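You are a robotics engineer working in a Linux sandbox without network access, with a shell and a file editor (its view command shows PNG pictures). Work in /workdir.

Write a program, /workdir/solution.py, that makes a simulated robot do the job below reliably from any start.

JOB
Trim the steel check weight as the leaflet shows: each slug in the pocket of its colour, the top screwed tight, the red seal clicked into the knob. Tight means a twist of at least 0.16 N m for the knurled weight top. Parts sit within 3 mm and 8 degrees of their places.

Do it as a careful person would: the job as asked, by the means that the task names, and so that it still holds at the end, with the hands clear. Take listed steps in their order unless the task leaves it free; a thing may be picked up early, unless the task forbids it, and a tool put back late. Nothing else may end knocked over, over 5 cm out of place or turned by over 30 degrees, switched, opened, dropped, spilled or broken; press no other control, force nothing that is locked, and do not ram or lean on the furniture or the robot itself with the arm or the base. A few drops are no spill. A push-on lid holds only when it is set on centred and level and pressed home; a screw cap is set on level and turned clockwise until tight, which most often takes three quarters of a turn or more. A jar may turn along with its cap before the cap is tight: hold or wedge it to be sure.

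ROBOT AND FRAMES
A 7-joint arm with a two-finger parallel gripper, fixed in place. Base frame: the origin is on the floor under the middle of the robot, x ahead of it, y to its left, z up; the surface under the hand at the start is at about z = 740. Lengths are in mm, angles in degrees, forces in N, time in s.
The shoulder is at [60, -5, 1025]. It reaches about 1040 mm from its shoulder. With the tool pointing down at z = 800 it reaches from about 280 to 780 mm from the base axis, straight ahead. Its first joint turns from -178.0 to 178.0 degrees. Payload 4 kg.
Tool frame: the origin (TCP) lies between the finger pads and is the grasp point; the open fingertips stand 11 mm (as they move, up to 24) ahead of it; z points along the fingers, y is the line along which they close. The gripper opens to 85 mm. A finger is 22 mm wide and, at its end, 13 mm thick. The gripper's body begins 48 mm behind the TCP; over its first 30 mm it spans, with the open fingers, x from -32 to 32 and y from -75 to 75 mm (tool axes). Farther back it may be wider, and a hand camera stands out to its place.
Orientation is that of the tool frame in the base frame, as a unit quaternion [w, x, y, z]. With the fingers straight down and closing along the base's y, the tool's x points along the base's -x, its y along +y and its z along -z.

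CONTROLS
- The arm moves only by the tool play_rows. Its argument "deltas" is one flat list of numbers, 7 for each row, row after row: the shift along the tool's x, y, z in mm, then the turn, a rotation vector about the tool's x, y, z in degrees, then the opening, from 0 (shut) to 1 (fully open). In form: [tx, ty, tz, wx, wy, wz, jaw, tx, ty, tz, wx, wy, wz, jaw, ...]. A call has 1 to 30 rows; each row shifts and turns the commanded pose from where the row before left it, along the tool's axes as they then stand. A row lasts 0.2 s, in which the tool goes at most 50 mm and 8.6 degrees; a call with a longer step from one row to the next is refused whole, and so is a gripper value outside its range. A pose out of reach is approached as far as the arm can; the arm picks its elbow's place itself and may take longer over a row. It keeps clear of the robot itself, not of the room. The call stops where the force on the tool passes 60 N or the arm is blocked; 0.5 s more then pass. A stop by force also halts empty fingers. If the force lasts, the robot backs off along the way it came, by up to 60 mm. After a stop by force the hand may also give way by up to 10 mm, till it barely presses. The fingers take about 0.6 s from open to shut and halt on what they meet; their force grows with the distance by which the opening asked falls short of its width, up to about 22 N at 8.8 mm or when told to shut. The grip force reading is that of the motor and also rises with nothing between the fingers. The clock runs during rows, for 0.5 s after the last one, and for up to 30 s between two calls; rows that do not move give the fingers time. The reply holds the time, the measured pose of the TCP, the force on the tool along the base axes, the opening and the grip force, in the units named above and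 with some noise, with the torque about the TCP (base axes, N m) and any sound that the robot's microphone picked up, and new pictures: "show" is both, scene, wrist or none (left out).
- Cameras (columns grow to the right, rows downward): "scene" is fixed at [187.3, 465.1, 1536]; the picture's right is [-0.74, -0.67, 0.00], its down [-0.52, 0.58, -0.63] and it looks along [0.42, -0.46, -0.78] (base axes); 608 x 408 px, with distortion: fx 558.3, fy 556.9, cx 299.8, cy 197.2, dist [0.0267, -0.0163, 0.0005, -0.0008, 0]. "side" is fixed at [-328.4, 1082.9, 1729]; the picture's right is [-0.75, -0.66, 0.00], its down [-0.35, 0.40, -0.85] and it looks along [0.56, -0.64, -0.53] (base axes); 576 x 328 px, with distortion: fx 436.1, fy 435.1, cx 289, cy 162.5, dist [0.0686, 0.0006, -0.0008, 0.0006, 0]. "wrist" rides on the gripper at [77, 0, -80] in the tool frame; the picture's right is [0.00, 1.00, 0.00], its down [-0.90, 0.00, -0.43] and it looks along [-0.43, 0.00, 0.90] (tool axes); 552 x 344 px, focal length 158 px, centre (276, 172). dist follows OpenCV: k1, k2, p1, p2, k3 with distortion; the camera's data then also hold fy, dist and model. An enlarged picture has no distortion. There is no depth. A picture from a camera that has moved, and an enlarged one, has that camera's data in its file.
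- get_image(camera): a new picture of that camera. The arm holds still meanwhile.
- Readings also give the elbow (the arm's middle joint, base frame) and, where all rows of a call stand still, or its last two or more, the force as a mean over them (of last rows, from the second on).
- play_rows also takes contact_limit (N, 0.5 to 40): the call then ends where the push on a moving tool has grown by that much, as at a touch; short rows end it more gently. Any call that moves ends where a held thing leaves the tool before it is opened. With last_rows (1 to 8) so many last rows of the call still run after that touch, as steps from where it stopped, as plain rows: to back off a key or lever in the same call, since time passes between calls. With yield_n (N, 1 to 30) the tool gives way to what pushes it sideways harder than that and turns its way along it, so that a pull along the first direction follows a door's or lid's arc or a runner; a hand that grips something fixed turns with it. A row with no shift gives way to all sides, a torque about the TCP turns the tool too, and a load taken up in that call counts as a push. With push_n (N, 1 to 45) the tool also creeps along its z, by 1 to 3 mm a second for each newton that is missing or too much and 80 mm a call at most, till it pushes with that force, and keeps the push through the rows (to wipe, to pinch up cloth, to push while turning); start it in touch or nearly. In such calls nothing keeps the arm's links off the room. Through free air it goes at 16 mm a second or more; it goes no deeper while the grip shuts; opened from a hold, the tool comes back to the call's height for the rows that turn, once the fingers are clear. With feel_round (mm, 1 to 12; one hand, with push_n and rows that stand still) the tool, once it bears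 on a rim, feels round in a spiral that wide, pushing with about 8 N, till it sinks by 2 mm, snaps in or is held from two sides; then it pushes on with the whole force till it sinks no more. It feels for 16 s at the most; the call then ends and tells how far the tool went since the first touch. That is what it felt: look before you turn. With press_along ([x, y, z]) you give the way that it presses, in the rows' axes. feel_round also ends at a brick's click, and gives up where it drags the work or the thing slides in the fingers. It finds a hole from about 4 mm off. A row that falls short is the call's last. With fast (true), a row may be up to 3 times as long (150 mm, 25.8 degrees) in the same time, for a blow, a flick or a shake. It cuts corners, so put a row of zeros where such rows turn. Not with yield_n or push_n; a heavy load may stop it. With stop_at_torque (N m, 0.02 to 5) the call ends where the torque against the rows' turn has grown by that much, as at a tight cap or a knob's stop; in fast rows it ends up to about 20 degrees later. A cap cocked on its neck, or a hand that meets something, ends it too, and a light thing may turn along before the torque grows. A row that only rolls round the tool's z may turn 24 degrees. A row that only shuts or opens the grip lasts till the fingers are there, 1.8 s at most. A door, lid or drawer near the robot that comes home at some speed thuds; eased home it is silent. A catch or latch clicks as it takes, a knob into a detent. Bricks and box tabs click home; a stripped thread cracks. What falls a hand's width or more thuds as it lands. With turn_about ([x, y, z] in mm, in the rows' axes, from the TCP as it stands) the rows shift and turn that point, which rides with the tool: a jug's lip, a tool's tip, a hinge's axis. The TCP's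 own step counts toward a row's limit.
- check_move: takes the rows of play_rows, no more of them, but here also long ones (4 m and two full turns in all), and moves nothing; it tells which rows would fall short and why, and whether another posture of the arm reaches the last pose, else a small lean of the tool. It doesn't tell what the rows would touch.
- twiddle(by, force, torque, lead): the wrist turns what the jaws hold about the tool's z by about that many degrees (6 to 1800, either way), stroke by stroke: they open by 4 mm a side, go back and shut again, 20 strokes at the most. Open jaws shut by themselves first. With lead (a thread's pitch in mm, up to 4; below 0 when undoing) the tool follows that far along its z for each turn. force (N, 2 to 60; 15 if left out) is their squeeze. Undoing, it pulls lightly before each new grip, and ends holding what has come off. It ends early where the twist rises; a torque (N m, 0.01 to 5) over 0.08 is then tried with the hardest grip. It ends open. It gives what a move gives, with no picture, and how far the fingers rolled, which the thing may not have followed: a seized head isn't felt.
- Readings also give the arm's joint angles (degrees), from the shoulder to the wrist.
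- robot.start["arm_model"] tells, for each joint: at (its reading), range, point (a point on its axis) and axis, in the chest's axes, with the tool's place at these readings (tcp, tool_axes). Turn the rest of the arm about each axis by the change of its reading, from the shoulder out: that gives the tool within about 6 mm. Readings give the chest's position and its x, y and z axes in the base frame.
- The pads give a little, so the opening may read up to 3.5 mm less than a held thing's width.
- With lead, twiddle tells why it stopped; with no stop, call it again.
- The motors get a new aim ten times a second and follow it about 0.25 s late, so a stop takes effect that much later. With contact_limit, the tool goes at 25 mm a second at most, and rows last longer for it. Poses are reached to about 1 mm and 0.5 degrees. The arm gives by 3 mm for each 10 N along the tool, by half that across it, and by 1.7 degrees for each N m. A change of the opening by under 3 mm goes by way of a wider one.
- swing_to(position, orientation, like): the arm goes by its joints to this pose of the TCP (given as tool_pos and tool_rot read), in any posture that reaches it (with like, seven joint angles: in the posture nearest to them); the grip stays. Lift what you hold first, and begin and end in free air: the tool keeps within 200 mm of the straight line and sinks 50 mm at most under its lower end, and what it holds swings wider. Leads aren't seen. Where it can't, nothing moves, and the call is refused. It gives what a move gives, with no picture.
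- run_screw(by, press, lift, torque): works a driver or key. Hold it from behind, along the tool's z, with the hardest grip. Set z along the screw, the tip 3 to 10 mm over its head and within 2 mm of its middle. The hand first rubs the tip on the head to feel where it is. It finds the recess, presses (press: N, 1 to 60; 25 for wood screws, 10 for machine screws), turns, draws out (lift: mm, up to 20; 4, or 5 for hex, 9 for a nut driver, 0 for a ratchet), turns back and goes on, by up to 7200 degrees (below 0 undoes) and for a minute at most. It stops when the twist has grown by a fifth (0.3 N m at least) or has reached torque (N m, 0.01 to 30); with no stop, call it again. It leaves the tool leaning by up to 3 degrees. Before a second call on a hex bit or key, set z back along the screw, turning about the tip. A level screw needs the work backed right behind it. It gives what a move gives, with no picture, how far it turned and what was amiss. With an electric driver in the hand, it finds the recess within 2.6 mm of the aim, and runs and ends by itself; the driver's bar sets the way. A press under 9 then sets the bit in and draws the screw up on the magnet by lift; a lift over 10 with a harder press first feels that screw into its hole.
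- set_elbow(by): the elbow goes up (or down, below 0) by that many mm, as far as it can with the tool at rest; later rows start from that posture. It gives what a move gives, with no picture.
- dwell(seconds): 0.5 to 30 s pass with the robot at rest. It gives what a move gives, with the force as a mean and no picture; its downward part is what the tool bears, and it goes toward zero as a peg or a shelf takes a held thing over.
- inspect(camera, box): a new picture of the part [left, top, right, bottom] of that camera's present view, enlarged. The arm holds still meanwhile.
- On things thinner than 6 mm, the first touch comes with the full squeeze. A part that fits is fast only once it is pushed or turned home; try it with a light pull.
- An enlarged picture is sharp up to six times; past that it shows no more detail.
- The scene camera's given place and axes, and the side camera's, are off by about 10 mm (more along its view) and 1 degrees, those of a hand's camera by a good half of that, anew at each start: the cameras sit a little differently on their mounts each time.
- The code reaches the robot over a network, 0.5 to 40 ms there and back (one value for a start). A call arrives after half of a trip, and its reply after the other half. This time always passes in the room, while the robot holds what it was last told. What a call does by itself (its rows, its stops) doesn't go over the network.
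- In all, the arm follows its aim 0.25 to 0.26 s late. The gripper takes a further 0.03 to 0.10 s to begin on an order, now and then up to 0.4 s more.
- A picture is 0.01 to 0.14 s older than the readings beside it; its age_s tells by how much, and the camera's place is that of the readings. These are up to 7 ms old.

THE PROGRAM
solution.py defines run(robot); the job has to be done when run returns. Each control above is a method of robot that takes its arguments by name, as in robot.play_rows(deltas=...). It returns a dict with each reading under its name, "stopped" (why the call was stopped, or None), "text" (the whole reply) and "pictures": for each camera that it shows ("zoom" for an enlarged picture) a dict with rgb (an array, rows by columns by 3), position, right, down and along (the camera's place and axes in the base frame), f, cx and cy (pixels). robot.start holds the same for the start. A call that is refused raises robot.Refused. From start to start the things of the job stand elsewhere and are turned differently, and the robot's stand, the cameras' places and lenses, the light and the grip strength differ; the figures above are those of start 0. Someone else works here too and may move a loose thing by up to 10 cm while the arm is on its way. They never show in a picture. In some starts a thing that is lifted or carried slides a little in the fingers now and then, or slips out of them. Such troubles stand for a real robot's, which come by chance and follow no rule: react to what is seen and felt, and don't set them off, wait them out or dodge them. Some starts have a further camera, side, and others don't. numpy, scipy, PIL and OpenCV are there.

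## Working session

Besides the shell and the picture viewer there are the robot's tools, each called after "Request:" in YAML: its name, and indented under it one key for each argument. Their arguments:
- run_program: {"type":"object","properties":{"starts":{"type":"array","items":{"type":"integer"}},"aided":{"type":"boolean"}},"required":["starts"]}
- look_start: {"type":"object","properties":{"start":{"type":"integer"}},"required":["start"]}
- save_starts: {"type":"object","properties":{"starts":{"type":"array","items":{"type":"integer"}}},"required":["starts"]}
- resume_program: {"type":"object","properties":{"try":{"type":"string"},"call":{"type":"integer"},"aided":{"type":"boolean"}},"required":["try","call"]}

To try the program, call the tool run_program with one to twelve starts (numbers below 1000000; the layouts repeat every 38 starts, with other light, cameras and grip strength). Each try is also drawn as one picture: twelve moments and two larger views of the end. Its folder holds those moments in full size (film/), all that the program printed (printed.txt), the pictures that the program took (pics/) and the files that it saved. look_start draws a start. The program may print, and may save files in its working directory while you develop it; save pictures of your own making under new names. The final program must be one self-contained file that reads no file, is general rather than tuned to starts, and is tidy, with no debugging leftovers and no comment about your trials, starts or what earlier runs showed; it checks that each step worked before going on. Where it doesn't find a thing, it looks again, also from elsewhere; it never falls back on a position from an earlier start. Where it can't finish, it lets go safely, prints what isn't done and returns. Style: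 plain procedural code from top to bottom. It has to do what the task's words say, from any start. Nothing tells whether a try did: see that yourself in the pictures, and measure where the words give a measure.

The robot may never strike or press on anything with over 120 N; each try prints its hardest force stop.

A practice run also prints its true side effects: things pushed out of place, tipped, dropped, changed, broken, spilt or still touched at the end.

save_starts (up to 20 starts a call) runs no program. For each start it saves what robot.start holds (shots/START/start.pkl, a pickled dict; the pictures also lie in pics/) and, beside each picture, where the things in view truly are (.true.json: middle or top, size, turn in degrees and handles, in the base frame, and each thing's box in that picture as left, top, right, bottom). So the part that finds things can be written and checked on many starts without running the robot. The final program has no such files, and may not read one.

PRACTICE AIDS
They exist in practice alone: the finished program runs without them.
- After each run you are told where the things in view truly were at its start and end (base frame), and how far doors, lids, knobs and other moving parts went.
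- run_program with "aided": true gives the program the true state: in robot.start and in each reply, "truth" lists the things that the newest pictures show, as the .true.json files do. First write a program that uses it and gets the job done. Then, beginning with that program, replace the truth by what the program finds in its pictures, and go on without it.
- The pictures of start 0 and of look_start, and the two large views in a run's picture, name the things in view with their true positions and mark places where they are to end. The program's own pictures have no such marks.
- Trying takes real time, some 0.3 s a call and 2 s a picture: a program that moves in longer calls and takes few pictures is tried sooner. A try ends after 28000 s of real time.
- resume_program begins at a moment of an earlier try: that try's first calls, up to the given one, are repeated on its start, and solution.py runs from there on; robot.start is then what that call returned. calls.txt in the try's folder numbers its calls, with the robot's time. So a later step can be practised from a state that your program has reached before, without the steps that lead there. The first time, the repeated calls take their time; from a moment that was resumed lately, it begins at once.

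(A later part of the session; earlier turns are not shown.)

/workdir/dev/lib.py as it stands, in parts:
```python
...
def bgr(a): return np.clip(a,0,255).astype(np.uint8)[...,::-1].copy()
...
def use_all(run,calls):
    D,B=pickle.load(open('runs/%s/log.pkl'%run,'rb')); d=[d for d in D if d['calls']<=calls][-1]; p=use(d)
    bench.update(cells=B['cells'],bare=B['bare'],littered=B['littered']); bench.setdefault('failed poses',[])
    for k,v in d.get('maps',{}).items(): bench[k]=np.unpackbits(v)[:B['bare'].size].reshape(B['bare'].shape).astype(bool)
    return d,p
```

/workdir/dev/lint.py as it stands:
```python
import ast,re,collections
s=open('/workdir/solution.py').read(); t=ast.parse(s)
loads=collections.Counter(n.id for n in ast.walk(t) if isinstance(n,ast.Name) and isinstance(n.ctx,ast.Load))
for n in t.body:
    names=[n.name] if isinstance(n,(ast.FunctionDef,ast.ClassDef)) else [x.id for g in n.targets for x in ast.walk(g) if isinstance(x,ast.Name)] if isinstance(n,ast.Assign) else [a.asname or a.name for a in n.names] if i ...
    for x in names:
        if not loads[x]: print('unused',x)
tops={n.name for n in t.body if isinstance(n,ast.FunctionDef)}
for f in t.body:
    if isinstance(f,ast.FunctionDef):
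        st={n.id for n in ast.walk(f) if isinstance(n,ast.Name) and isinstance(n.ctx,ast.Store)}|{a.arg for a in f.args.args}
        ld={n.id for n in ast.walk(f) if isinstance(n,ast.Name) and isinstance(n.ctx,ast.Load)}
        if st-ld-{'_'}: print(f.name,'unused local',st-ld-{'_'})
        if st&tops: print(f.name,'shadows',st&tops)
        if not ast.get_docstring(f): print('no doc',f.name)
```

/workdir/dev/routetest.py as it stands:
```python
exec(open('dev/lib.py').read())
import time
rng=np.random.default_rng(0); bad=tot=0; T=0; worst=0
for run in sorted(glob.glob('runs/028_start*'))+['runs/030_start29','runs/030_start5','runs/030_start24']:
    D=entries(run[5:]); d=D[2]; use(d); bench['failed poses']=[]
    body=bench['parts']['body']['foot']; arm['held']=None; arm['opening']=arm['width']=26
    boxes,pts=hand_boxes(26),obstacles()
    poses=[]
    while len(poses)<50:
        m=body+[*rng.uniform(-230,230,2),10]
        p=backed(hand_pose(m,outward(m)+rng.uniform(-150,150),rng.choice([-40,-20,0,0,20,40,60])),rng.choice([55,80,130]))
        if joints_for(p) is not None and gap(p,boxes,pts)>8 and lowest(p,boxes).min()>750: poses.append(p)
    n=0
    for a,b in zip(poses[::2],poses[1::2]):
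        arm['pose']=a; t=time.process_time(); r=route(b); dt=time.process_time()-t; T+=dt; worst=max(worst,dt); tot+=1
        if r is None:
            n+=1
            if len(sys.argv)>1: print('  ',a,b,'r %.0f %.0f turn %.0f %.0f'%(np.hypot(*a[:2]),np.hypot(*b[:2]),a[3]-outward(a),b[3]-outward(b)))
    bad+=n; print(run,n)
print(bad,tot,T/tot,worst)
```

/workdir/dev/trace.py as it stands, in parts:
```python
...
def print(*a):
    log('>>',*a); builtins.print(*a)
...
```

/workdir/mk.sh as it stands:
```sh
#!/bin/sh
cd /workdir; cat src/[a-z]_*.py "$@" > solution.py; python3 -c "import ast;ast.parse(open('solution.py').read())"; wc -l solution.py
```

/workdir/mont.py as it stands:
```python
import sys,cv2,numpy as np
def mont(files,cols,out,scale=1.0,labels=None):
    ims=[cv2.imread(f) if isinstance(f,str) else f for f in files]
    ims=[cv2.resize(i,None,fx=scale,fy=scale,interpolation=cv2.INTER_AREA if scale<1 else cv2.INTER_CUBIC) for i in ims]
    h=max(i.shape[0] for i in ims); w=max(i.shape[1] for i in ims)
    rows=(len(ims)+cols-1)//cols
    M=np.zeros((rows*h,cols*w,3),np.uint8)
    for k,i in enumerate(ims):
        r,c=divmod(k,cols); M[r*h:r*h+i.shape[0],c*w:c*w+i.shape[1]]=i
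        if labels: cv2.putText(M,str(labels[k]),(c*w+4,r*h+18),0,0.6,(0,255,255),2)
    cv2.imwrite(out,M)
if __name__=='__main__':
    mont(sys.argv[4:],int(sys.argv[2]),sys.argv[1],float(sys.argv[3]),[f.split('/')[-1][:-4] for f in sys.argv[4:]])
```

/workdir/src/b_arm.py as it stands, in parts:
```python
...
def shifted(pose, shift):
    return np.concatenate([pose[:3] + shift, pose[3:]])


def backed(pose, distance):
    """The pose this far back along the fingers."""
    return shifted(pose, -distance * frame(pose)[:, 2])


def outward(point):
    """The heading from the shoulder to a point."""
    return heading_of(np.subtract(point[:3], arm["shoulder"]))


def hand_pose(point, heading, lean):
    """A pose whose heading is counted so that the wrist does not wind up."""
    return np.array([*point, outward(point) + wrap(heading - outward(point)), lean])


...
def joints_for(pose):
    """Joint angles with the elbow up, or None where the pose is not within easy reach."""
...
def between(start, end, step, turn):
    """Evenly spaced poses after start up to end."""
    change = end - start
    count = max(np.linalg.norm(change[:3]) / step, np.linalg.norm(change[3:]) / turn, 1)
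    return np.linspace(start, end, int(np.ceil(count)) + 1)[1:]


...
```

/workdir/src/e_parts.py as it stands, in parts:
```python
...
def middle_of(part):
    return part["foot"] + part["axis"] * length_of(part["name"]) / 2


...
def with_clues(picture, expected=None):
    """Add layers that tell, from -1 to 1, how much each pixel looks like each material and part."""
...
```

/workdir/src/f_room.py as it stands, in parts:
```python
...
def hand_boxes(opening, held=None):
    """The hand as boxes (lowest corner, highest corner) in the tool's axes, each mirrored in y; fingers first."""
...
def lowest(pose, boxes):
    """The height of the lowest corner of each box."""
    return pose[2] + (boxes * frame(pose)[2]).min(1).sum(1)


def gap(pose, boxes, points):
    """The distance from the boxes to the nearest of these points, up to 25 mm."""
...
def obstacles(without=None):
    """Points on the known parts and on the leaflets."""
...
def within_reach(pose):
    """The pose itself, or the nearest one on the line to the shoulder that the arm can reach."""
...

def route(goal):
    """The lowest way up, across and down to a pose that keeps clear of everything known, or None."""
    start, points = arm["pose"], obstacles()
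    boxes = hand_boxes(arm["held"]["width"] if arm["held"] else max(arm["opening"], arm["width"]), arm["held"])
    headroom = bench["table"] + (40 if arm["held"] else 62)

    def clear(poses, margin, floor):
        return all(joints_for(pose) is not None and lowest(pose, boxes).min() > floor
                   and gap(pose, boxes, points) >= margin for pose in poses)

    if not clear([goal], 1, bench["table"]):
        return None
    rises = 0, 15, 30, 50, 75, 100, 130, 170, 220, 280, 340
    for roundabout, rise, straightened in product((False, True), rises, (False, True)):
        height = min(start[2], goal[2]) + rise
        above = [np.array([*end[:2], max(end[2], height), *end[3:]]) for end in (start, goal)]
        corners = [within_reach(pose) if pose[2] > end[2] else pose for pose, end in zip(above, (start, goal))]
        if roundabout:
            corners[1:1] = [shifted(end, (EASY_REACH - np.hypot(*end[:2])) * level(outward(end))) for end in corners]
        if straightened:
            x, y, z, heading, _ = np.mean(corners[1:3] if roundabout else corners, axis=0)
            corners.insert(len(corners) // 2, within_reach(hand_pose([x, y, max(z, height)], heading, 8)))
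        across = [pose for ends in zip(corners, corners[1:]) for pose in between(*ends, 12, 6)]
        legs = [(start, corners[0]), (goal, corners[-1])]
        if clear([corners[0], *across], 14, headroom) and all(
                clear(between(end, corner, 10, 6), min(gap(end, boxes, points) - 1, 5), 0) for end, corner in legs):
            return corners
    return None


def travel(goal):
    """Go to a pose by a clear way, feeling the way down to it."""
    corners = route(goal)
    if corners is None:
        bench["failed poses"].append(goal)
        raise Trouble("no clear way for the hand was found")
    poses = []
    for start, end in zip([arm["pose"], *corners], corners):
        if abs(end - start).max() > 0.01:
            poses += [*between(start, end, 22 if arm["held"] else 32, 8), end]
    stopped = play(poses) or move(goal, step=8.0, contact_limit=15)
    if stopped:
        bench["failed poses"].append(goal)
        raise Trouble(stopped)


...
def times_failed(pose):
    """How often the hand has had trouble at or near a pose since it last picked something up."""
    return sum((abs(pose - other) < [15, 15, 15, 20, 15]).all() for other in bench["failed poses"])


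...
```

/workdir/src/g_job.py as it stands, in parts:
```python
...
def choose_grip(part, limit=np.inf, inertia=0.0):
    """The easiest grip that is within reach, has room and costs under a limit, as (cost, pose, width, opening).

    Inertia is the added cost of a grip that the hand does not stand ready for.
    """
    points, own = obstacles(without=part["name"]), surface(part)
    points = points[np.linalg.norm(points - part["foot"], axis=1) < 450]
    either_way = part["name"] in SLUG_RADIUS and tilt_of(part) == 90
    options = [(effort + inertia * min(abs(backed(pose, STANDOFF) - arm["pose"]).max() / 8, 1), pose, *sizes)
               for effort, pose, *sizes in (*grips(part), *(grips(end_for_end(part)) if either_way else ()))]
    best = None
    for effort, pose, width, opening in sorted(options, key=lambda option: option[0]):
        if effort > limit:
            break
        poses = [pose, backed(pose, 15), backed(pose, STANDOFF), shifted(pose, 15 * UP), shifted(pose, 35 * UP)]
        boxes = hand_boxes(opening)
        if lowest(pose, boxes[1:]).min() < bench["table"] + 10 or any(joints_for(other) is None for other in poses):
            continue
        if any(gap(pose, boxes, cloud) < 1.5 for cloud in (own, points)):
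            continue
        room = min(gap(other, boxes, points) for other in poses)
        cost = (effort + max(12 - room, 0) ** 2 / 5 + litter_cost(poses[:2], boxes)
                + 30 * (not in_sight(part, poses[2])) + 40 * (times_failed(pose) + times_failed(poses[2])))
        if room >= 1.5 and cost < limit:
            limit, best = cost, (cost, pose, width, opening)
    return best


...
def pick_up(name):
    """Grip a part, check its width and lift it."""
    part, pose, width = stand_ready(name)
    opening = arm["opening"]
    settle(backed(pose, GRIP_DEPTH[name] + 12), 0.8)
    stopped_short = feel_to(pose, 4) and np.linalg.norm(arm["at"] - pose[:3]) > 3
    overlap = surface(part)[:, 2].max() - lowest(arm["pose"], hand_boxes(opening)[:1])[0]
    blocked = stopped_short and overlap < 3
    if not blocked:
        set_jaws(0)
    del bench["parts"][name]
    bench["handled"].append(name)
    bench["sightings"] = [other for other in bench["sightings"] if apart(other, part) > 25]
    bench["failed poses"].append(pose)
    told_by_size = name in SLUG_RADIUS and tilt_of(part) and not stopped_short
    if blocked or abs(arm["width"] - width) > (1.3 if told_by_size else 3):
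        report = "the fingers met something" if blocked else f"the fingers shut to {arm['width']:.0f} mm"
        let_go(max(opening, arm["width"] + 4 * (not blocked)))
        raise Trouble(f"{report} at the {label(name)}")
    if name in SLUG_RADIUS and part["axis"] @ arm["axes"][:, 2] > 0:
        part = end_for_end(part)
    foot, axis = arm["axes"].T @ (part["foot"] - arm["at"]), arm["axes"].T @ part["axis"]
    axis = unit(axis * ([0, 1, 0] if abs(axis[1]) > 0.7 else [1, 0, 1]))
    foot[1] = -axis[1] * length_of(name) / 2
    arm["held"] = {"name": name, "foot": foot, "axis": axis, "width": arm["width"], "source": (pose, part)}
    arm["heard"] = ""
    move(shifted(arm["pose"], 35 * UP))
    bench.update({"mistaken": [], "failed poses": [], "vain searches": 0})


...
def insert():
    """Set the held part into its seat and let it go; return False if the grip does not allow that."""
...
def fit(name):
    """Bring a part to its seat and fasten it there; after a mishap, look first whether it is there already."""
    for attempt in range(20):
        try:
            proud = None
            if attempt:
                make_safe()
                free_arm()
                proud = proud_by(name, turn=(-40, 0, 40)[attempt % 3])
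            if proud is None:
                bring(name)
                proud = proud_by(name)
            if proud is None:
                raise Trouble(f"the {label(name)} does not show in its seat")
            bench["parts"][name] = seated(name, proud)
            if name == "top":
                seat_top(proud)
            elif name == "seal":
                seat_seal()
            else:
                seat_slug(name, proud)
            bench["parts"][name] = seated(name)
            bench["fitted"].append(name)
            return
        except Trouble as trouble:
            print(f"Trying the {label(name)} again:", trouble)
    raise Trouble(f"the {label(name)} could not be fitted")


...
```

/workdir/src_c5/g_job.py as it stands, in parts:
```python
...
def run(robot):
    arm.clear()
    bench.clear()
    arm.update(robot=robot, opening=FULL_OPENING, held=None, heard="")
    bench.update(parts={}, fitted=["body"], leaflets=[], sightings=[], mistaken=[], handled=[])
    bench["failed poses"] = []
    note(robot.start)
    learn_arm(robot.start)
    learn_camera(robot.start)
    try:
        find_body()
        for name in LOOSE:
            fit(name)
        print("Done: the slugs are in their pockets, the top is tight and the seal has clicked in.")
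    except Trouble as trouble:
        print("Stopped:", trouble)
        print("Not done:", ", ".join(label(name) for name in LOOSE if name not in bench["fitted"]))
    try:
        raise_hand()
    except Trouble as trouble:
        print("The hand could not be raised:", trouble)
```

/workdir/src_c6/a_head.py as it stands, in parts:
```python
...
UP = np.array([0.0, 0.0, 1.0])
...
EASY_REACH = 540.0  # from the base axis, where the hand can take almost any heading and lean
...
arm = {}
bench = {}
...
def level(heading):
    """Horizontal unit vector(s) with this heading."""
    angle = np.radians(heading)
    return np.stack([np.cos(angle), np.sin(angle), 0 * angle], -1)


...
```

```bash
cd /workdir && grep -n "picked blue" runs/036_start79/log.txt | head -3; sed -n '/proud green/,$p' runs/036_start79/log.txt | grep -v "see \(yellow\|seal\|top\)" | cut -c1-190 | head -90
```

```text
51:[160.0 c136] picked blue [819.7 292.9 797.7 -24.8  60. ] held [ 3.5 -0.  38.7] w 13.8 cpu 3.4
72:[201.0 c171] picked blue [824.9 293.9 797.7 -31.9  60. ] held [ 4.3 -0.  40.2] w 13.6 cpu 3.5
92:[242.7 c209] picked blue [824.5 292.5 798.5 -28.1  60. ] held [ 4.1  0.  41.8] w 13.3 cpu 3.4
[100.5 c84]   proud green 0.5
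[107.7 c100]   see blue mid [867.1 289.  754. ] ax [0.0, 0.0, 1.0] q 0.92 n1 err [ 0.1  1.  -0. ] tilt 0
[116.2 c103]   see blue mid [866.8 288.  754. ] ax [0.0, 0.0, 1.0] q 1.06 n2 err [-0.2 -0.  -0. ] tilt 0
[118.0 c105]   see blue mid [866.9 288.2 754. ] ax [0.0, 0.0, 1.0] q 1.06 n2 err [-0.1  0.2 -0. ] tilt 0
[123.2 c108]   feel False [-0.1  0.2 -0.3]
[125.9 c110] >> Trying the blue slug again: the blue slug has left the fingers
[127.5 c112]    joints set_elbow [43.6, 82.8, 25.4, 31.7, 40.5, 53.8, -95.5] [848.7 298.7 801.1 -30.   60. ]
[136.2 c115]   proud blue None
[139.2 c123]   see blue mid [843.  287.1 746.5] ax [0.99, 0.11, 0.0] q 0.77 n1 err [-0.   1.1 -0.5] tilt 90
[144.8 c126]   see blue mid [842.5 286.2 746.5] ax [1.0, 0.09, 0.0] q 0.94 n2 err [-0.5  0.2 -0.5] tilt 90
[150.8 c129]   see blue mid [842.5 286.4 746.5] ax [-1.0, -0.09, 0.0] q 0.99 n3 err [-0.5  0.4 -0.5] tilt 90
[153.5 c132]   see blue mid [842.5 286.4 746.5] ax [1.0, 0.09, 0.0] q 0.99 n3 err [-0.5  0.4 -0.5] tilt 90
[157.3 c134]   feel False [-0.1  0.3 -0.4]
[160.0 c136] picked blue [819.7 292.9 797.7 -24.8  60. ] held [ 3.5 -0.  38.7] w 13.8 cpu 3.4
[160.0 c136]   approach [-52.4 -30.1   9. ]
[160.0 c136]   NO ROUTE [819.7 292.9 797.7 -24.8  60. ] [614.3 120.2 899.2 -52.4 -30.1]
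[160.0 c136] >> Trying the blue slug again: no clear way for the hand was found
[160.0 c136]   NO ROUTE [819.7 292.9 797.7 -24.8  60. ] [555.4 333.4 815.2 -24.7 -30.1]
[160.0 c136] >> While putting it down: no clear way for the hand was found
[164.0 c137]   feel False [ 0.7 -0.4  0.4] foot [205.5 200.  -80.8]
[167.1 c140]    joints set_elbow [49.1, 72.9, 19.1, 58.9, 61.0, 44.1, -115.7] [784.4 309.1 793.7 -24.8  60. ]
[174.7 c143]   proud blue None
[177.6 c151]   see blue mid [845.9 284.  746.5] ax [-0.97, 0.23, 0.0] q 0.36 n1 err [-0.1  1.  -0.5] tilt 90
[181.9 c159]   see blue mid [846.3 283.5 746.5] ax [-0.96, 0.29, 0.0] q 0.90 n2 err [ 0.3  0.5 -0.5] tilt 90
[187.4 c162]   see blue mid [845.6 283.  746.5] ax [-0.96, 0.28, 0.0] q 0.94 n3 err [-0.4  0.  -0.5] tilt 90
[193.4 c165]   see blue mid [845.5 283.2 746.5] ax [-0.96, 0.29, 0.0] q 0.98 n4 err [-0.5  0.2 -0.5] tilt 90
[194.8 c167]   see blue mid [845.6 283.3 746.5] ax [-0.96, 0.29, 0.0] q 0.99 n4 err [-0.4  0.3 -0.5] tilt 90
[198.3 c169]   feel False [-0.5 -0.9 -0.5]
[201.0 c171] picked blue [824.9 293.9 797.7 -31.9  60. ] held [ 4.3 -0.  40.2] w 13.6 cpu 3.5
[201.0 c171]   approach [-52.4 -29.9  11. ]
[201.0 c171]   NO ROUTE [824.9 293.9 797.7 -31.9  60. ] [614.3 120.3 900.9 -52.4 -29.9]
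[201.0 c171] >> Trying the blue slug again: no clear way for the hand was found
[201.0 c171]   NO ROUTE [824.9 293.9 797.7 -31.9  60. ] [555.3 333.4 816.9 -24.7 -29.9]
[201.0 c171] >> While putting it down: no clear way for the hand was found
[204.9 c172]   feel False [-0.4 -0.1 -1.2] foot [208.9 196.4 -82.4]
[208.0 c175]    joints set_elbow [46.1, 78.4, 12.5, 43.1, 57.3, 58.0, -109.1] [791.6 314.9 792.9 -31.9  60. ]
[213.5 c178]   proud blue None
[220.9 c194]   see blue mid [845.8 281.7 746.5] ax [0.88, -0.47, 0.0] q 0.88 n1 err [-0.2  0.7 -0.5] tilt 90
[226.4 c197]   see blue mid [845.4 281.5 746.5] ax [-0.88, 0.47, 0.0] q 0.94 n2 err [-0.6  0.5 -0.5] tilt 90
[232.1 c200]   see blue mid [845.5 281.5 746.5] ax [0.88, -0.47, 0.0] q 0.99 n3 err [-0.5  0.5 -0.5] tilt 90
[234.4 c203]   see blue mid [845.5 281.6 746.5] ax [-0.88, 0.47, 0.0] q 0.99 n3 err [-0.5  0.6 -0.5] tilt 90
[240.0 c207]   feel False [-0.2  0.3  0.4]
[242.7 c209] picked blue [824.5 292.5 798.5 -28.1  60. ] held [ 4.1  0.  41.8] w 13.3 cpu 3.4
[242.7 c209]   approach [-52.4 -30.1  12.5]
[242.7 c209]   NO ROUTE [824.5 292.5 798.5 -28.1  60. ] [614.9 119.5 902.2 -52.4 -30.1]
[242.7 c209] >> Trying the blue slug again: no clear way for the hand was found
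[242.7 c209]   NO ROUTE [824.5 292.5 798.5 -28.1  60. ] [556.2 333.  818.2 -24.7 -30.1]
[242.7 c209] >> While putting it down: no clear way for the hand was found
[246.7 c210]   feel False [-0.   0.9  0.5] foot [211.2 197.6 -80.6]
[249.8 c213]    joints set_elbow [46.7, 75.0, 14.5, 51.5, 60.2, 51.0, -112.2] [790.7 311.1 795.2 -28.1  60. ]
[255.8 c216]   proud blue None
[263.2 c232]   see blue mid [846.2 282.7 746.5] ax [-0.88, 0.47, 0.0] q 0.89 n1 err [ 0.2  0.7 -0.5] tilt 90
[268.6 c235]   see blue mid [845.3 282.2 746.5] ax [-0.88, 0.47, 0.0] q 0.94 n2 err [-0.7  0.2 -0.5] tilt 90
[274.4 c238]   see blue mid [845.6 282.1 746.5] ax [-0.88, 0.47, 0.0] q 0.99 n3 err [-0.4  0.1 -0.5] tilt 90
[275.7 c240]   see blue mid [845.5 282.1 746.5] ax [-0.88, 0.47, 0.0] q 1.00 n3 err [-0.5  0.1 -0.5] tilt 90
[279.2 c242]   feel False [ 0.2 -0.8  0.5]
[282.1 c244] picked blue [824.2 292.7 798.5 -27.9  60. ] held [ 3.4 -0.  41. ] w 13.3 cpu 3.3
[282.1 c244]   approach [-52.4 -29.8  12. ]
[282.1 c244]   NO ROUTE [824.2 292.7 798.5 -27.9  60. ] [614.9 119.4 901.3 -52.4 -29.8]
[282.1 c244] >> Trying the blue slug again: no clear way for the hand was found
[282.1 c244]   NO ROUTE [824.2 292.7 798.5 -27.9  60. ] [552.4 333.  817.3 -24.5 -29.8]
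[282.1 c244] >> While putting it down: no clear way for the hand was found
[286.1 c245]   feel False [ 1.1 -0.5  1.1] foot [211.2 197.  -80.1]
[289.2 c248]    joints set_elbow [46.3, 74.8, 13.2, 52.1, 62.1, 51.2, -113.1] [790.3 310.7 795.3 -27.9  60. ]
[295.5 c251]   proud blue None
[303.1 c267]   see blue mid [847.2 281.2 746.5] ax [-0.88, 0.47, 0.0] q 0.89 n1 err [ 0.2  1.2 -0.5] tilt 90
[308.6 c270]   see blue mid [846.7 280.7 746.5] ax [-0.89, 0.46, 0.0] q 0.94 n2 err [-0.3  0.7 -0.5] tilt 90
[314.4 c273]   see blue mid [846.9 280.6 746.5] ax [-0.89, 0.46, 0.0] q 1.00 n3 err [-0.1  0.6 -0.5] tilt 90
[315.7 c275]   see blue mid [846.8 280.6 746.5] ax [-0.89, 0.46, 0.0] q 0.99 n3 err [-0.2  0.6 -0.5] tilt 90
[320.3 c278]   feel False [-0.1 -1.6 -0.1]
[323.0 c280] picked blue [825.2 291.7 798.6 -27.4  60. ] held [ 4.   0.  40.8] w 13.7 cpu 3.6
[323.0 c280]   approach [-52.4 -30.   11.5]
[323.0 c280]   NO ROUTE [825.2 291.7 798.6 -27.4  60. ] [614.6 119.8 901.3 -52.4 -30. ]
[323.0 c280] >> Trying the blue slug again: no clear way for the hand was found
[323.0 c280]   NO ROUTE [825.2 291.7 798.6 -27.4  60. ] [551.9 333.2 817.3 -24.5 -30. ]
[323.0 c280] >> While putting it down: no clear way for the hand was found
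[327.1 c281]   feel False [-0.5 -0.5  0.1] foot [210.9 196.5 -81.1]
[330.4 c284]    joints set_elbow [46.1, 74.3, 12.8, 53.5, 63.5, 50.2, -114.2] [790.  309.2 794.1 -27.4  60. ]
[335.7 c287]   proud blue None
[343.2 c303]   see blue mid [846.2 280.6 746.5] ax [0.9, -0.44, 0.0] q 0.87 n1 err [ 0.2  0.6 -0.5] tilt 90
[348.8 c306]   see blue mid [845.7 280.5 746.5] ax [-0.9, 0.43, 0.0] q 0.94 n2 err [-0.3  0.5 -0.5] tilt 90
[354.5 c309]   see blue mid [845.7 280.6 746.5] ax [-0.91, 0.42, 0.0] q 0.99 n3 err [-0.3  0.6 -0.5] tilt 90
[355.9 c311]   see blue mid [845.7 280.3 746.5] ax [0.9, -0.43, 0.0] q 0.99 n3 err [-0.3  0.3 -0.5] tilt 90
[359.6 c313]   feel False [0.1 0.6 0.7]
[362.3 c315] picked blue [824.2 290.9 798.8 -25.4  60. ] held [ 4.3  0.  41.4] w 13.0 cpu 3.5
[362.3 c315]   approach [-52.4 -30.3  12. ]
[362.3 c315]   NO ROUTE [824.2 290.9 798.8 -25.4  60. ] [614.8 119.6 901.9 -52.4 -30.3]
[362.3 c315] >> Trying the blue slug again: no clear way for the hand was found
[362.3 c315]   NO ROUTE [824.2 290.9 798.8 -25.4  60. ] [552.1 333.1 817.9 -24.5 -30.3]
[362.3 c315] >> While putting it down: no clear way for the hand was found
```

```bash
cd /workdir && sed -n '/proud green/,$p' runs/036_start79/log.txt | grep -v "see \(yellow\|seal\|top\)" | cut -c1-170 | sed -n '/left the fingers/,$p' | awk '/c5[0-9][0-9]\]|c6[0-9][0-9]\]|c7[0-9][0-9]\]|c8[0-9][0-9]\]/' | grep -v "NO ROUTE\|set_elbow\|no clear\|approach" | tail -62 | head -50; cat > t.py <<'E'
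exec(open('dev/lib.py').read())
d,p=use_all('036_start79',132)
print(bench['leaflets'], {k:middle_of(v) for k,v in bench['parts'].items()})
bench['parts'].pop('blue',None)
arm['pose']=np.array([819.7,292.9,797.7,-24.8,60.]); arm['held']={'name':'blue','foot':np.array([3.5,0,38.7]),'axis':np.array([-.5,0,-.866]),'width':13.8}
goal=np.array([614.3,120.2,899.2,-52.4,-30.1])
boxes,pts=hand_boxes(13.8,arm['held']),obstacles()
print(route(goal))
for rise in (0, 15, 30, 50, 75, 100, 130, 170, 220, 280, 340):
    c=within_reach(shifted(arm['pose'],rise*UP))
    print(rise,c,joints_for(c) is not None,[ (round(gap(q,boxes,pts)),joints_for(q) is not None) for q in between(arm['pose'],c,25,6)])
q=with_clues(p); cv2.imwrite('v/a.png',bgr(p['rgb']))
E
python3 t.py
```

```text
[604.2 c523]   see blue mid [843.1 284.7 746.5] ax [-0.83, 0.56, 0.0] q 0.99 n3 err [ 0.1  0.7 -0.5] tilt 90
[605.5 c525]   see blue mid [843.1 284.7 746.5] ax [-0.83, 0.55, 0.0] q 0.99 n3 err [ 0.1  0.7 -0.5] tilt 90
[609.1 c527]   feel False [ 0.6 -0.7  1.4]
[611.8 c529] >> Trying the blue slug again: the blue slug has left the fingers
[619.7 c534]   proud blue None
[622.7 c542]   see blue mid [828.9 308.9 746.5] ax [-0.38, 0.92, 0.0] q 0.85 n1 err [-0.1  0.9 -0.5] tilt 90
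[628.4 c545]   see blue mid [828.7 307.8 746.5] ax [-0.38, 0.93, 0.0] q 0.93 n2 err [-0.3 -0.2 -0.5] tilt 90
[628.4 c545] >> Trying the blue slug again: the fingers have no room or reach for the blue slug
[634.3 c549]   proud blue None
[670.4 c605] >> Trying the blue slug again: the blue slug was not found
[674.8 c608]   proud blue None
[677.7 c616]   see blue mid [828.8 308.6 746.5] ax [0.39, -0.92, 0.0] q 0.86 n8 err [-0.2  0.6 -0.5] tilt 90
[677.7 c616] >> Trying the blue slug again: the fingers have no room or reach for the blue slug
[682.1 c619]   proud blue None
[719.2 c675] >> Trying the blue slug again: the blue slug was not found
[724.5 c679]   proud blue None
[727.5 c687]   see blue mid [828.5 309.2 746.5] ax [-0.4, 0.92, 0.0] q 0.75 n14 err [-0.5  1.2 -0.5] tilt 90
[736.0 c690]   see blue mid [829.1 307.5 746.5] ax [-0.39, 0.92, 0.0] q 0.98 n15 err [ 0.1 -0.5 -0.5] tilt 90
[741.6 c693]   see blue mid [828.8 307.7 746.5] ax [-0.39, 0.92, 0.0] q 0.96 n15 err [-0.2 -0.3 -0.5] tilt 90
[744.1 c696]    stop: row 7: the force on the tool changed by None [816.1, 314.0, 769.3] [-0.1, -0.5, 2.1] [0.12, 0.14, 0.03]
[745.9 c696]   feel True [-5.1  4.9  6.1]
[751.5 c699] >> Trying the blue slug again: the fingers shut to 0 mm at the blue slug
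[757.7 c703]   proud blue None
[760.8 c711]   see blue mid [829.7 306.5 746.5] ax [0.73, -0.68, 0.0] q 0.89 n1 err [-0.3  0.5 -0.5] tilt 90
[767.0 c714]   see blue mid [829.5 306.1 746.5] ax [-0.73, 0.69, 0.0] q 0.94 n2 err [-0.5  0.1 -0.5] tilt 90
[778.8 c718]   see blue mid [830.3 305.6 746.5] ax [-0.72, 0.69, 0.0] q 0.98 n3 err [ 0.3 -0.4 -0.5] tilt 90
[780.2 c720]   see blue mid [830.  305.8 746.5] ax [-0.72, 0.69, 0.0] q 0.98 n3 err [ 0.  -0.2 -0.5] tilt 90
[783.8 c722]   feel False [-0.  -0.9  1.2]
[786.5 c724] picked blue [816.5 314.5 803.  151.3 -40. ] held [-8.  -0.  35.9] w 13.3 cpu 2.8
[804.6 c728]    stop: row 17: the force on the tool changed b None [659.5, 352.9, 771.4] [0.3, -0.2, 0.8] [0.01, -0.06, -0.02]
[808.5 c728]   feel True [ 2.   1.2 10. ] foot [ 31.6 263.7 -93.8]
[811.6 c730] set down [629.9 370.2 799.7 -31.   49.8] cpu 1.3
[815.9 c733]   see blue mid [678.4 341.2 754. ] ax [0.0, 0.0, 1.0] q 1.04 n1 err [-0.6  0.2 -0. ] tilt 0
[817.2 c735]   see blue mid [678.2 340.9 754. ] ax [0.0, 0.0, 1.0] q 1.05 n1 err [-0.8 -0.1 -0. ] tilt 0
[820.6 c737]   feel False [-0.   0.1 -0.5]
[823.3 c739] picked blue [678.3 340.9 817.6  30.    0. ] held [-0.2  0.  42.5] w 13.3 cpu 0.8
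[828.5 c742]   hold [-0.2  0.  42.5] 0.3 blue mid [576.4  70.  878.2] ax [-0.0, 0.0, 1.0] q 0.00 n0 err [-0.6  0.   0.2] tilt 0
[828.5 c743]   mouth [0.02, -0.3, 0.0]
[832.8 c746]   feel False [-0.3 -0.1  0.3] foot [-0.2 -0.5 -5.2]
[837.8 c751]   proud blue -0.5
[851.1 c762]   feel False [ 0.6 -0.3 -0.7]
[853.8 c764] picked yellow [688.7 170.7 817.7  30.    0. ] held [-0.5 -0.  42.5] w 11.1 cpu 0.9
[858.5 c767]   hold [-0.5 -0.  42.5] 0.1 yellow mid [553.2  91.1 878.6] ax [-0.0, 0.0, 1.0] q 0.00 n0 err [-0.8  0.1 -0.4] tilt 0
[858.5 c768]   mouth [-0.13, 0.0, 0.0]
[862.9 c771]   feel False [-0.2 -0.2 -0.1] foot [-0.1 -0.3 -5.6]
[867.9 c776]   proud yellow -2.0
[876.2 c783]   feel False [ 0.1 -0.2 -0.1]
[878.9 c785] picked top [674.6 -49.8 840.4  -0.    0. ] held [-0.2  0.  65.7] w 35.5 cpu 0.7
[878.9 c786]    stop: row 3: the held thing left the tool; th None [665.5, -21.5, 846.8] [0.5, 0.0, -0.9] [-0.01, 0.0, 0.02]
[882.5 c787] >> Trying the top again: the top has left the fingers
[array([[ 815.79, -164.92,  739.95],
       [ 945.62, -158.26, 1009.95],
       [1075.45, -151.6 ,  739.95],
       [ 794.06,  258.73,  739.95],
       [ 923.89,  265.39, 1009.95],
       [1053.72,  272.05,  739.95]])] {'body': array([634.48,  90.23, 787.95]), 'top': array([674.08, -47.79, 767.95]), 'yellow': array([689.93, 172.68, 753.95]), 'seal': array([765.76,  70.27, 748.45]), 'red': array([646.99, 102.74, 833.95]), 'green': array([621.98,  77.73, 833.95]), 'blue': array([842.53, 286.39, 746.45])}
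None
0 [819.7 292.9 797.7 -24.8  60. ] True [(9, True)]
15 [819.7 292.9 812.7 -24.8  60. ] True [(6, True)]
30 [819.7 292.9 827.7 -24.8  60. ] True [(6, True), (3, True)]
50 [819.7 292.9 847.7 -24.8  60. ] True [(5, True), (9, True)]
75 [819.7 292.9 872.7 -24.8  60. ] True [(5, True), (9, True), (8, True)]
100 [819.7 292.9 897.7 -24.8  60. ] True [(5, True), (9, True), (8, True), (10, True)]
130 [819.7 292.9 927.7 -24.8  60. ] True [(5, True), (6, True), (10, True), (7, True), (14, True), (22, True)]
170 [819.7 292.9 967.7 -24.8  60. ] True [(5, True), (9, True), (8, True), (9, True), (19, True), (25, True), (25, True)]
220 [ 819.7  292.9 1017.7  -24.8   60. ] True [(5, True), (9, True), (8, True), (10, True), (19, True), (25, True), (25, True), (25, True), (25, True)]
280 [ 819.7  292.9 1077.7  -24.8   60. ] True [(5, True), (8, True), (8, True), (9, True), (17, True), (25, True), (25, True), (25, True), (25, True), (25, True), (25, True), (25, True)]
340 [ 819.7  292.9 1137.7  -24.8   60. ] True [(5, True), (9, True), (8, True), (9, True), (19, True), (25, True), (25, True), (25, True), (25, True), (25, True), (25, True), (25, True), (25, True), (25, True)]
```

View /workdir/runs/036_start79/film.png

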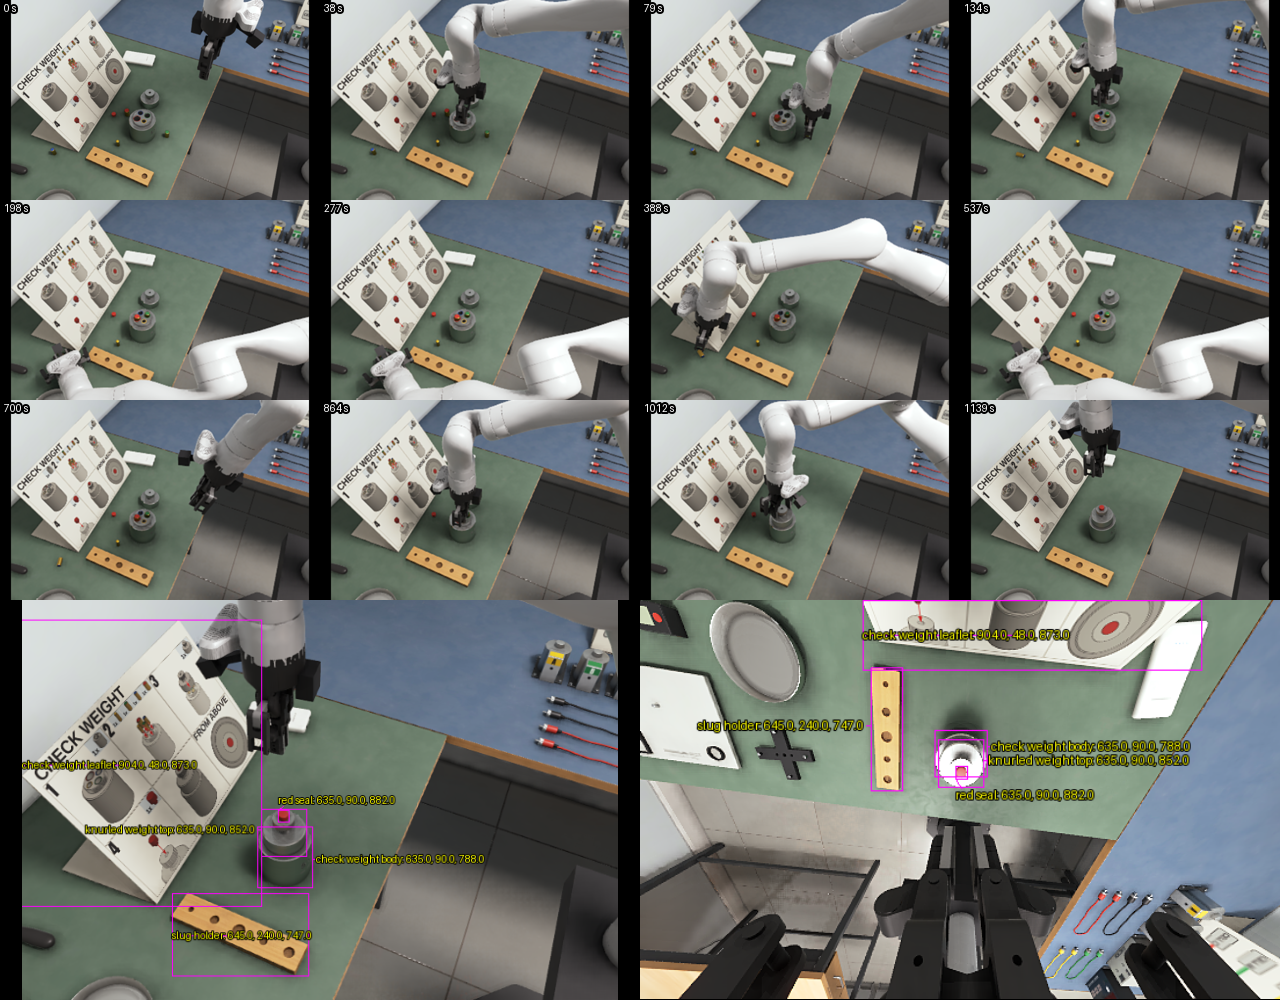

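```bash
cd /workdir && python3 - <<'E'
from dev.ed import *
cut('f','def route(goal):','def travel(goal):','''def detours(start, goal):
    """Ways up, across and down between two poses, as lists of their corners; the lowest and plainest first."""
    rises = 0, 15, 30, 50, 75, 100, 130, 170, 220, 280, 340
    for roundabout, rise, straightened in product((False, True), rises, (False, True)):
        height = min(start[2], goal[2]) + rise
        above = [np.array([*end[:2], max(end[2], height), *end[3:]]) for end in (start, goal)]
        corners = [within_reach(pose) if pose[2] > end[2] else pose for pose, end in zip(above, (start, goal))]
        if roundabout:
            corners[1:1] = [shifted(end, (EASY_REACH - np.hypot(*end[:2])) * level(outward(end))) for end in corners]
        if straightened:
            x, y, z, heading, _ = np.mean(corners[1:3] if roundabout else corners, axis=0)
            corners.insert(len(corners) // 2, within_reach(hand_pose([x, y, max(z, height)], heading, 8)))
        yield corners


def route(goal):
    """The corners of a way to a pose that keeps clear of everything known, or None."""
    points = obstacles()
    boxes = hand_boxes(arm["held"]["width"] if arm["held"] else max(arm["opening"], arm["width"]), arm["held"])
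    headroom = bench["table"] + (40 if arm["held"] else 62)

    def clear(poses, margin, floor):
        return all(joints_for(pose) is not None and lowest(pose, boxes).min() > floor
                   and gap(pose, boxes, points) >= margin for pose in poses)

    def way_out(end, corner):
        return clear(between(end, corner, 10, 6), min(gap(end, boxes, points) - 1, 5), 0)

    if not clear([goal], 1, bench["table"]):
        return None
    for retreat in (0, 45, 100):
        start = backed(arm["pose"], retreat)
        if retreat and not clear(between(arm["pose"], start, 10, 6), 1, 0):
            break
        for corners in detours(start, goal):
            across = [pose for ends in zip(corners, corners[1:]) for pose in between(*ends, 12, 6)]
            if clear([corners[0], *across], 14, headroom) and way_out(start, corners[0]) and way_out(goal, corners[-1]):
                return [start, *corners]
    return None


''')
sub('f','since it last picked something up."""','since it turned to this part."""')
sub('g','''bench.update({"mistaken": [], "failed poses": [], "vain searches": 0})''','''bench.update({"mistaken": [], "vain searches": 0})''')
sub('g','''    for attempt in range(20):
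''','''    bench["failed poses"] = []
    for attempt in range(20):
''')
E
sed -i 's/bench\["failed poses"\]/bench["tried poses"]/g; s/"failed poses"/"tried poses"/g; s/times_failed/times_tried/g' src/*.py; sed -i "s/'failed poses'/'tried poses'/g" dev/*.py
python3 - <<'E'
from dev.ed import *
sub('f','"""How often the hand has had trouble at or near a pose since it turned to this part."""','"""How often the hand has gripped or had trouble at or near a pose while working on the present part."""')
E
grep -n "tried" src/*.py | cut -c1-170; python3 t.py | grep -v "^[0-9]" | tail -3; python3 dev/routetest.py | tail -1
```

```text
src/f_room.py:160:        bench["tried poses"].append(goal)
src/f_room.py:168:        bench["tried poses"].append(goal)
src/f_room.py:186:def times_tried(pose):
src/f_room.py:188:    return sum((abs(pose - other) < [15, 15, 15, 20, 15]).all() for other in bench["tried poses"])
src/f_room.py:261:        bench["tried poses"].append(arm["pose"].copy())
src/f_room.py:281:        if novelty > 20 and joints_for(pose) is not None and in_sight(part, pose) and not times_tried(pose):
src/g_job.py:85:                + 30 * (not in_sight(part, poses[2])) + 40 * (times_tried(pose) + times_tried(poses[2])))
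src/g_job.py:132:    bench["tried poses"].append(pose)
src/g_job.py:458:    bench["tried poses"] = []
src/g_job.py:492:                  "mistaken": [], "tried poses": [], "vain searches": 0})
       [ 923.89,  265.39, 1009.95],
       [1053.72,  272.05,  739.95]])] {'body': array([634.48,  90.23, 787.95]), 'top': array([674.08, -47.79, 767.95]), 'yellow': array([689.93, 172.68, 753.95]), 'seal': array([765.76,  70.27, 748.45]), 'red': array([646.99, 102.74, 833.95]), 'green': array([621.98,  77.73, 833.95]), 'blue': array([842.53, 286.39, 746.45])}
[array([784.32, 309.25, 820.2 , -24.8 ,  60.  ]), array([784.32, 309.25, 820.2 , -24.8 ,  60.  ]), array([614.3, 120.2, 899.2, -52.4, -30.1])]
0 375 0.040771968120000036 0.5601055779999999
```

```bash
cd /workdir && ./mk.sh && python3 dev/lint.py; ./mk.sh dev/trace.py
```

```text
1567 solution.py
unused run
no doc label
no doc unit
no doc heading_of
no doc wrap
no doc turned
no doc shifted
no doc set_jaws
no doc enlarge
no doc length_of
no doc middle_of
no doc tilt_of
no doc apart
no doc end_for_end
no doc surface
no doc still_loose
1629 solution.py
```

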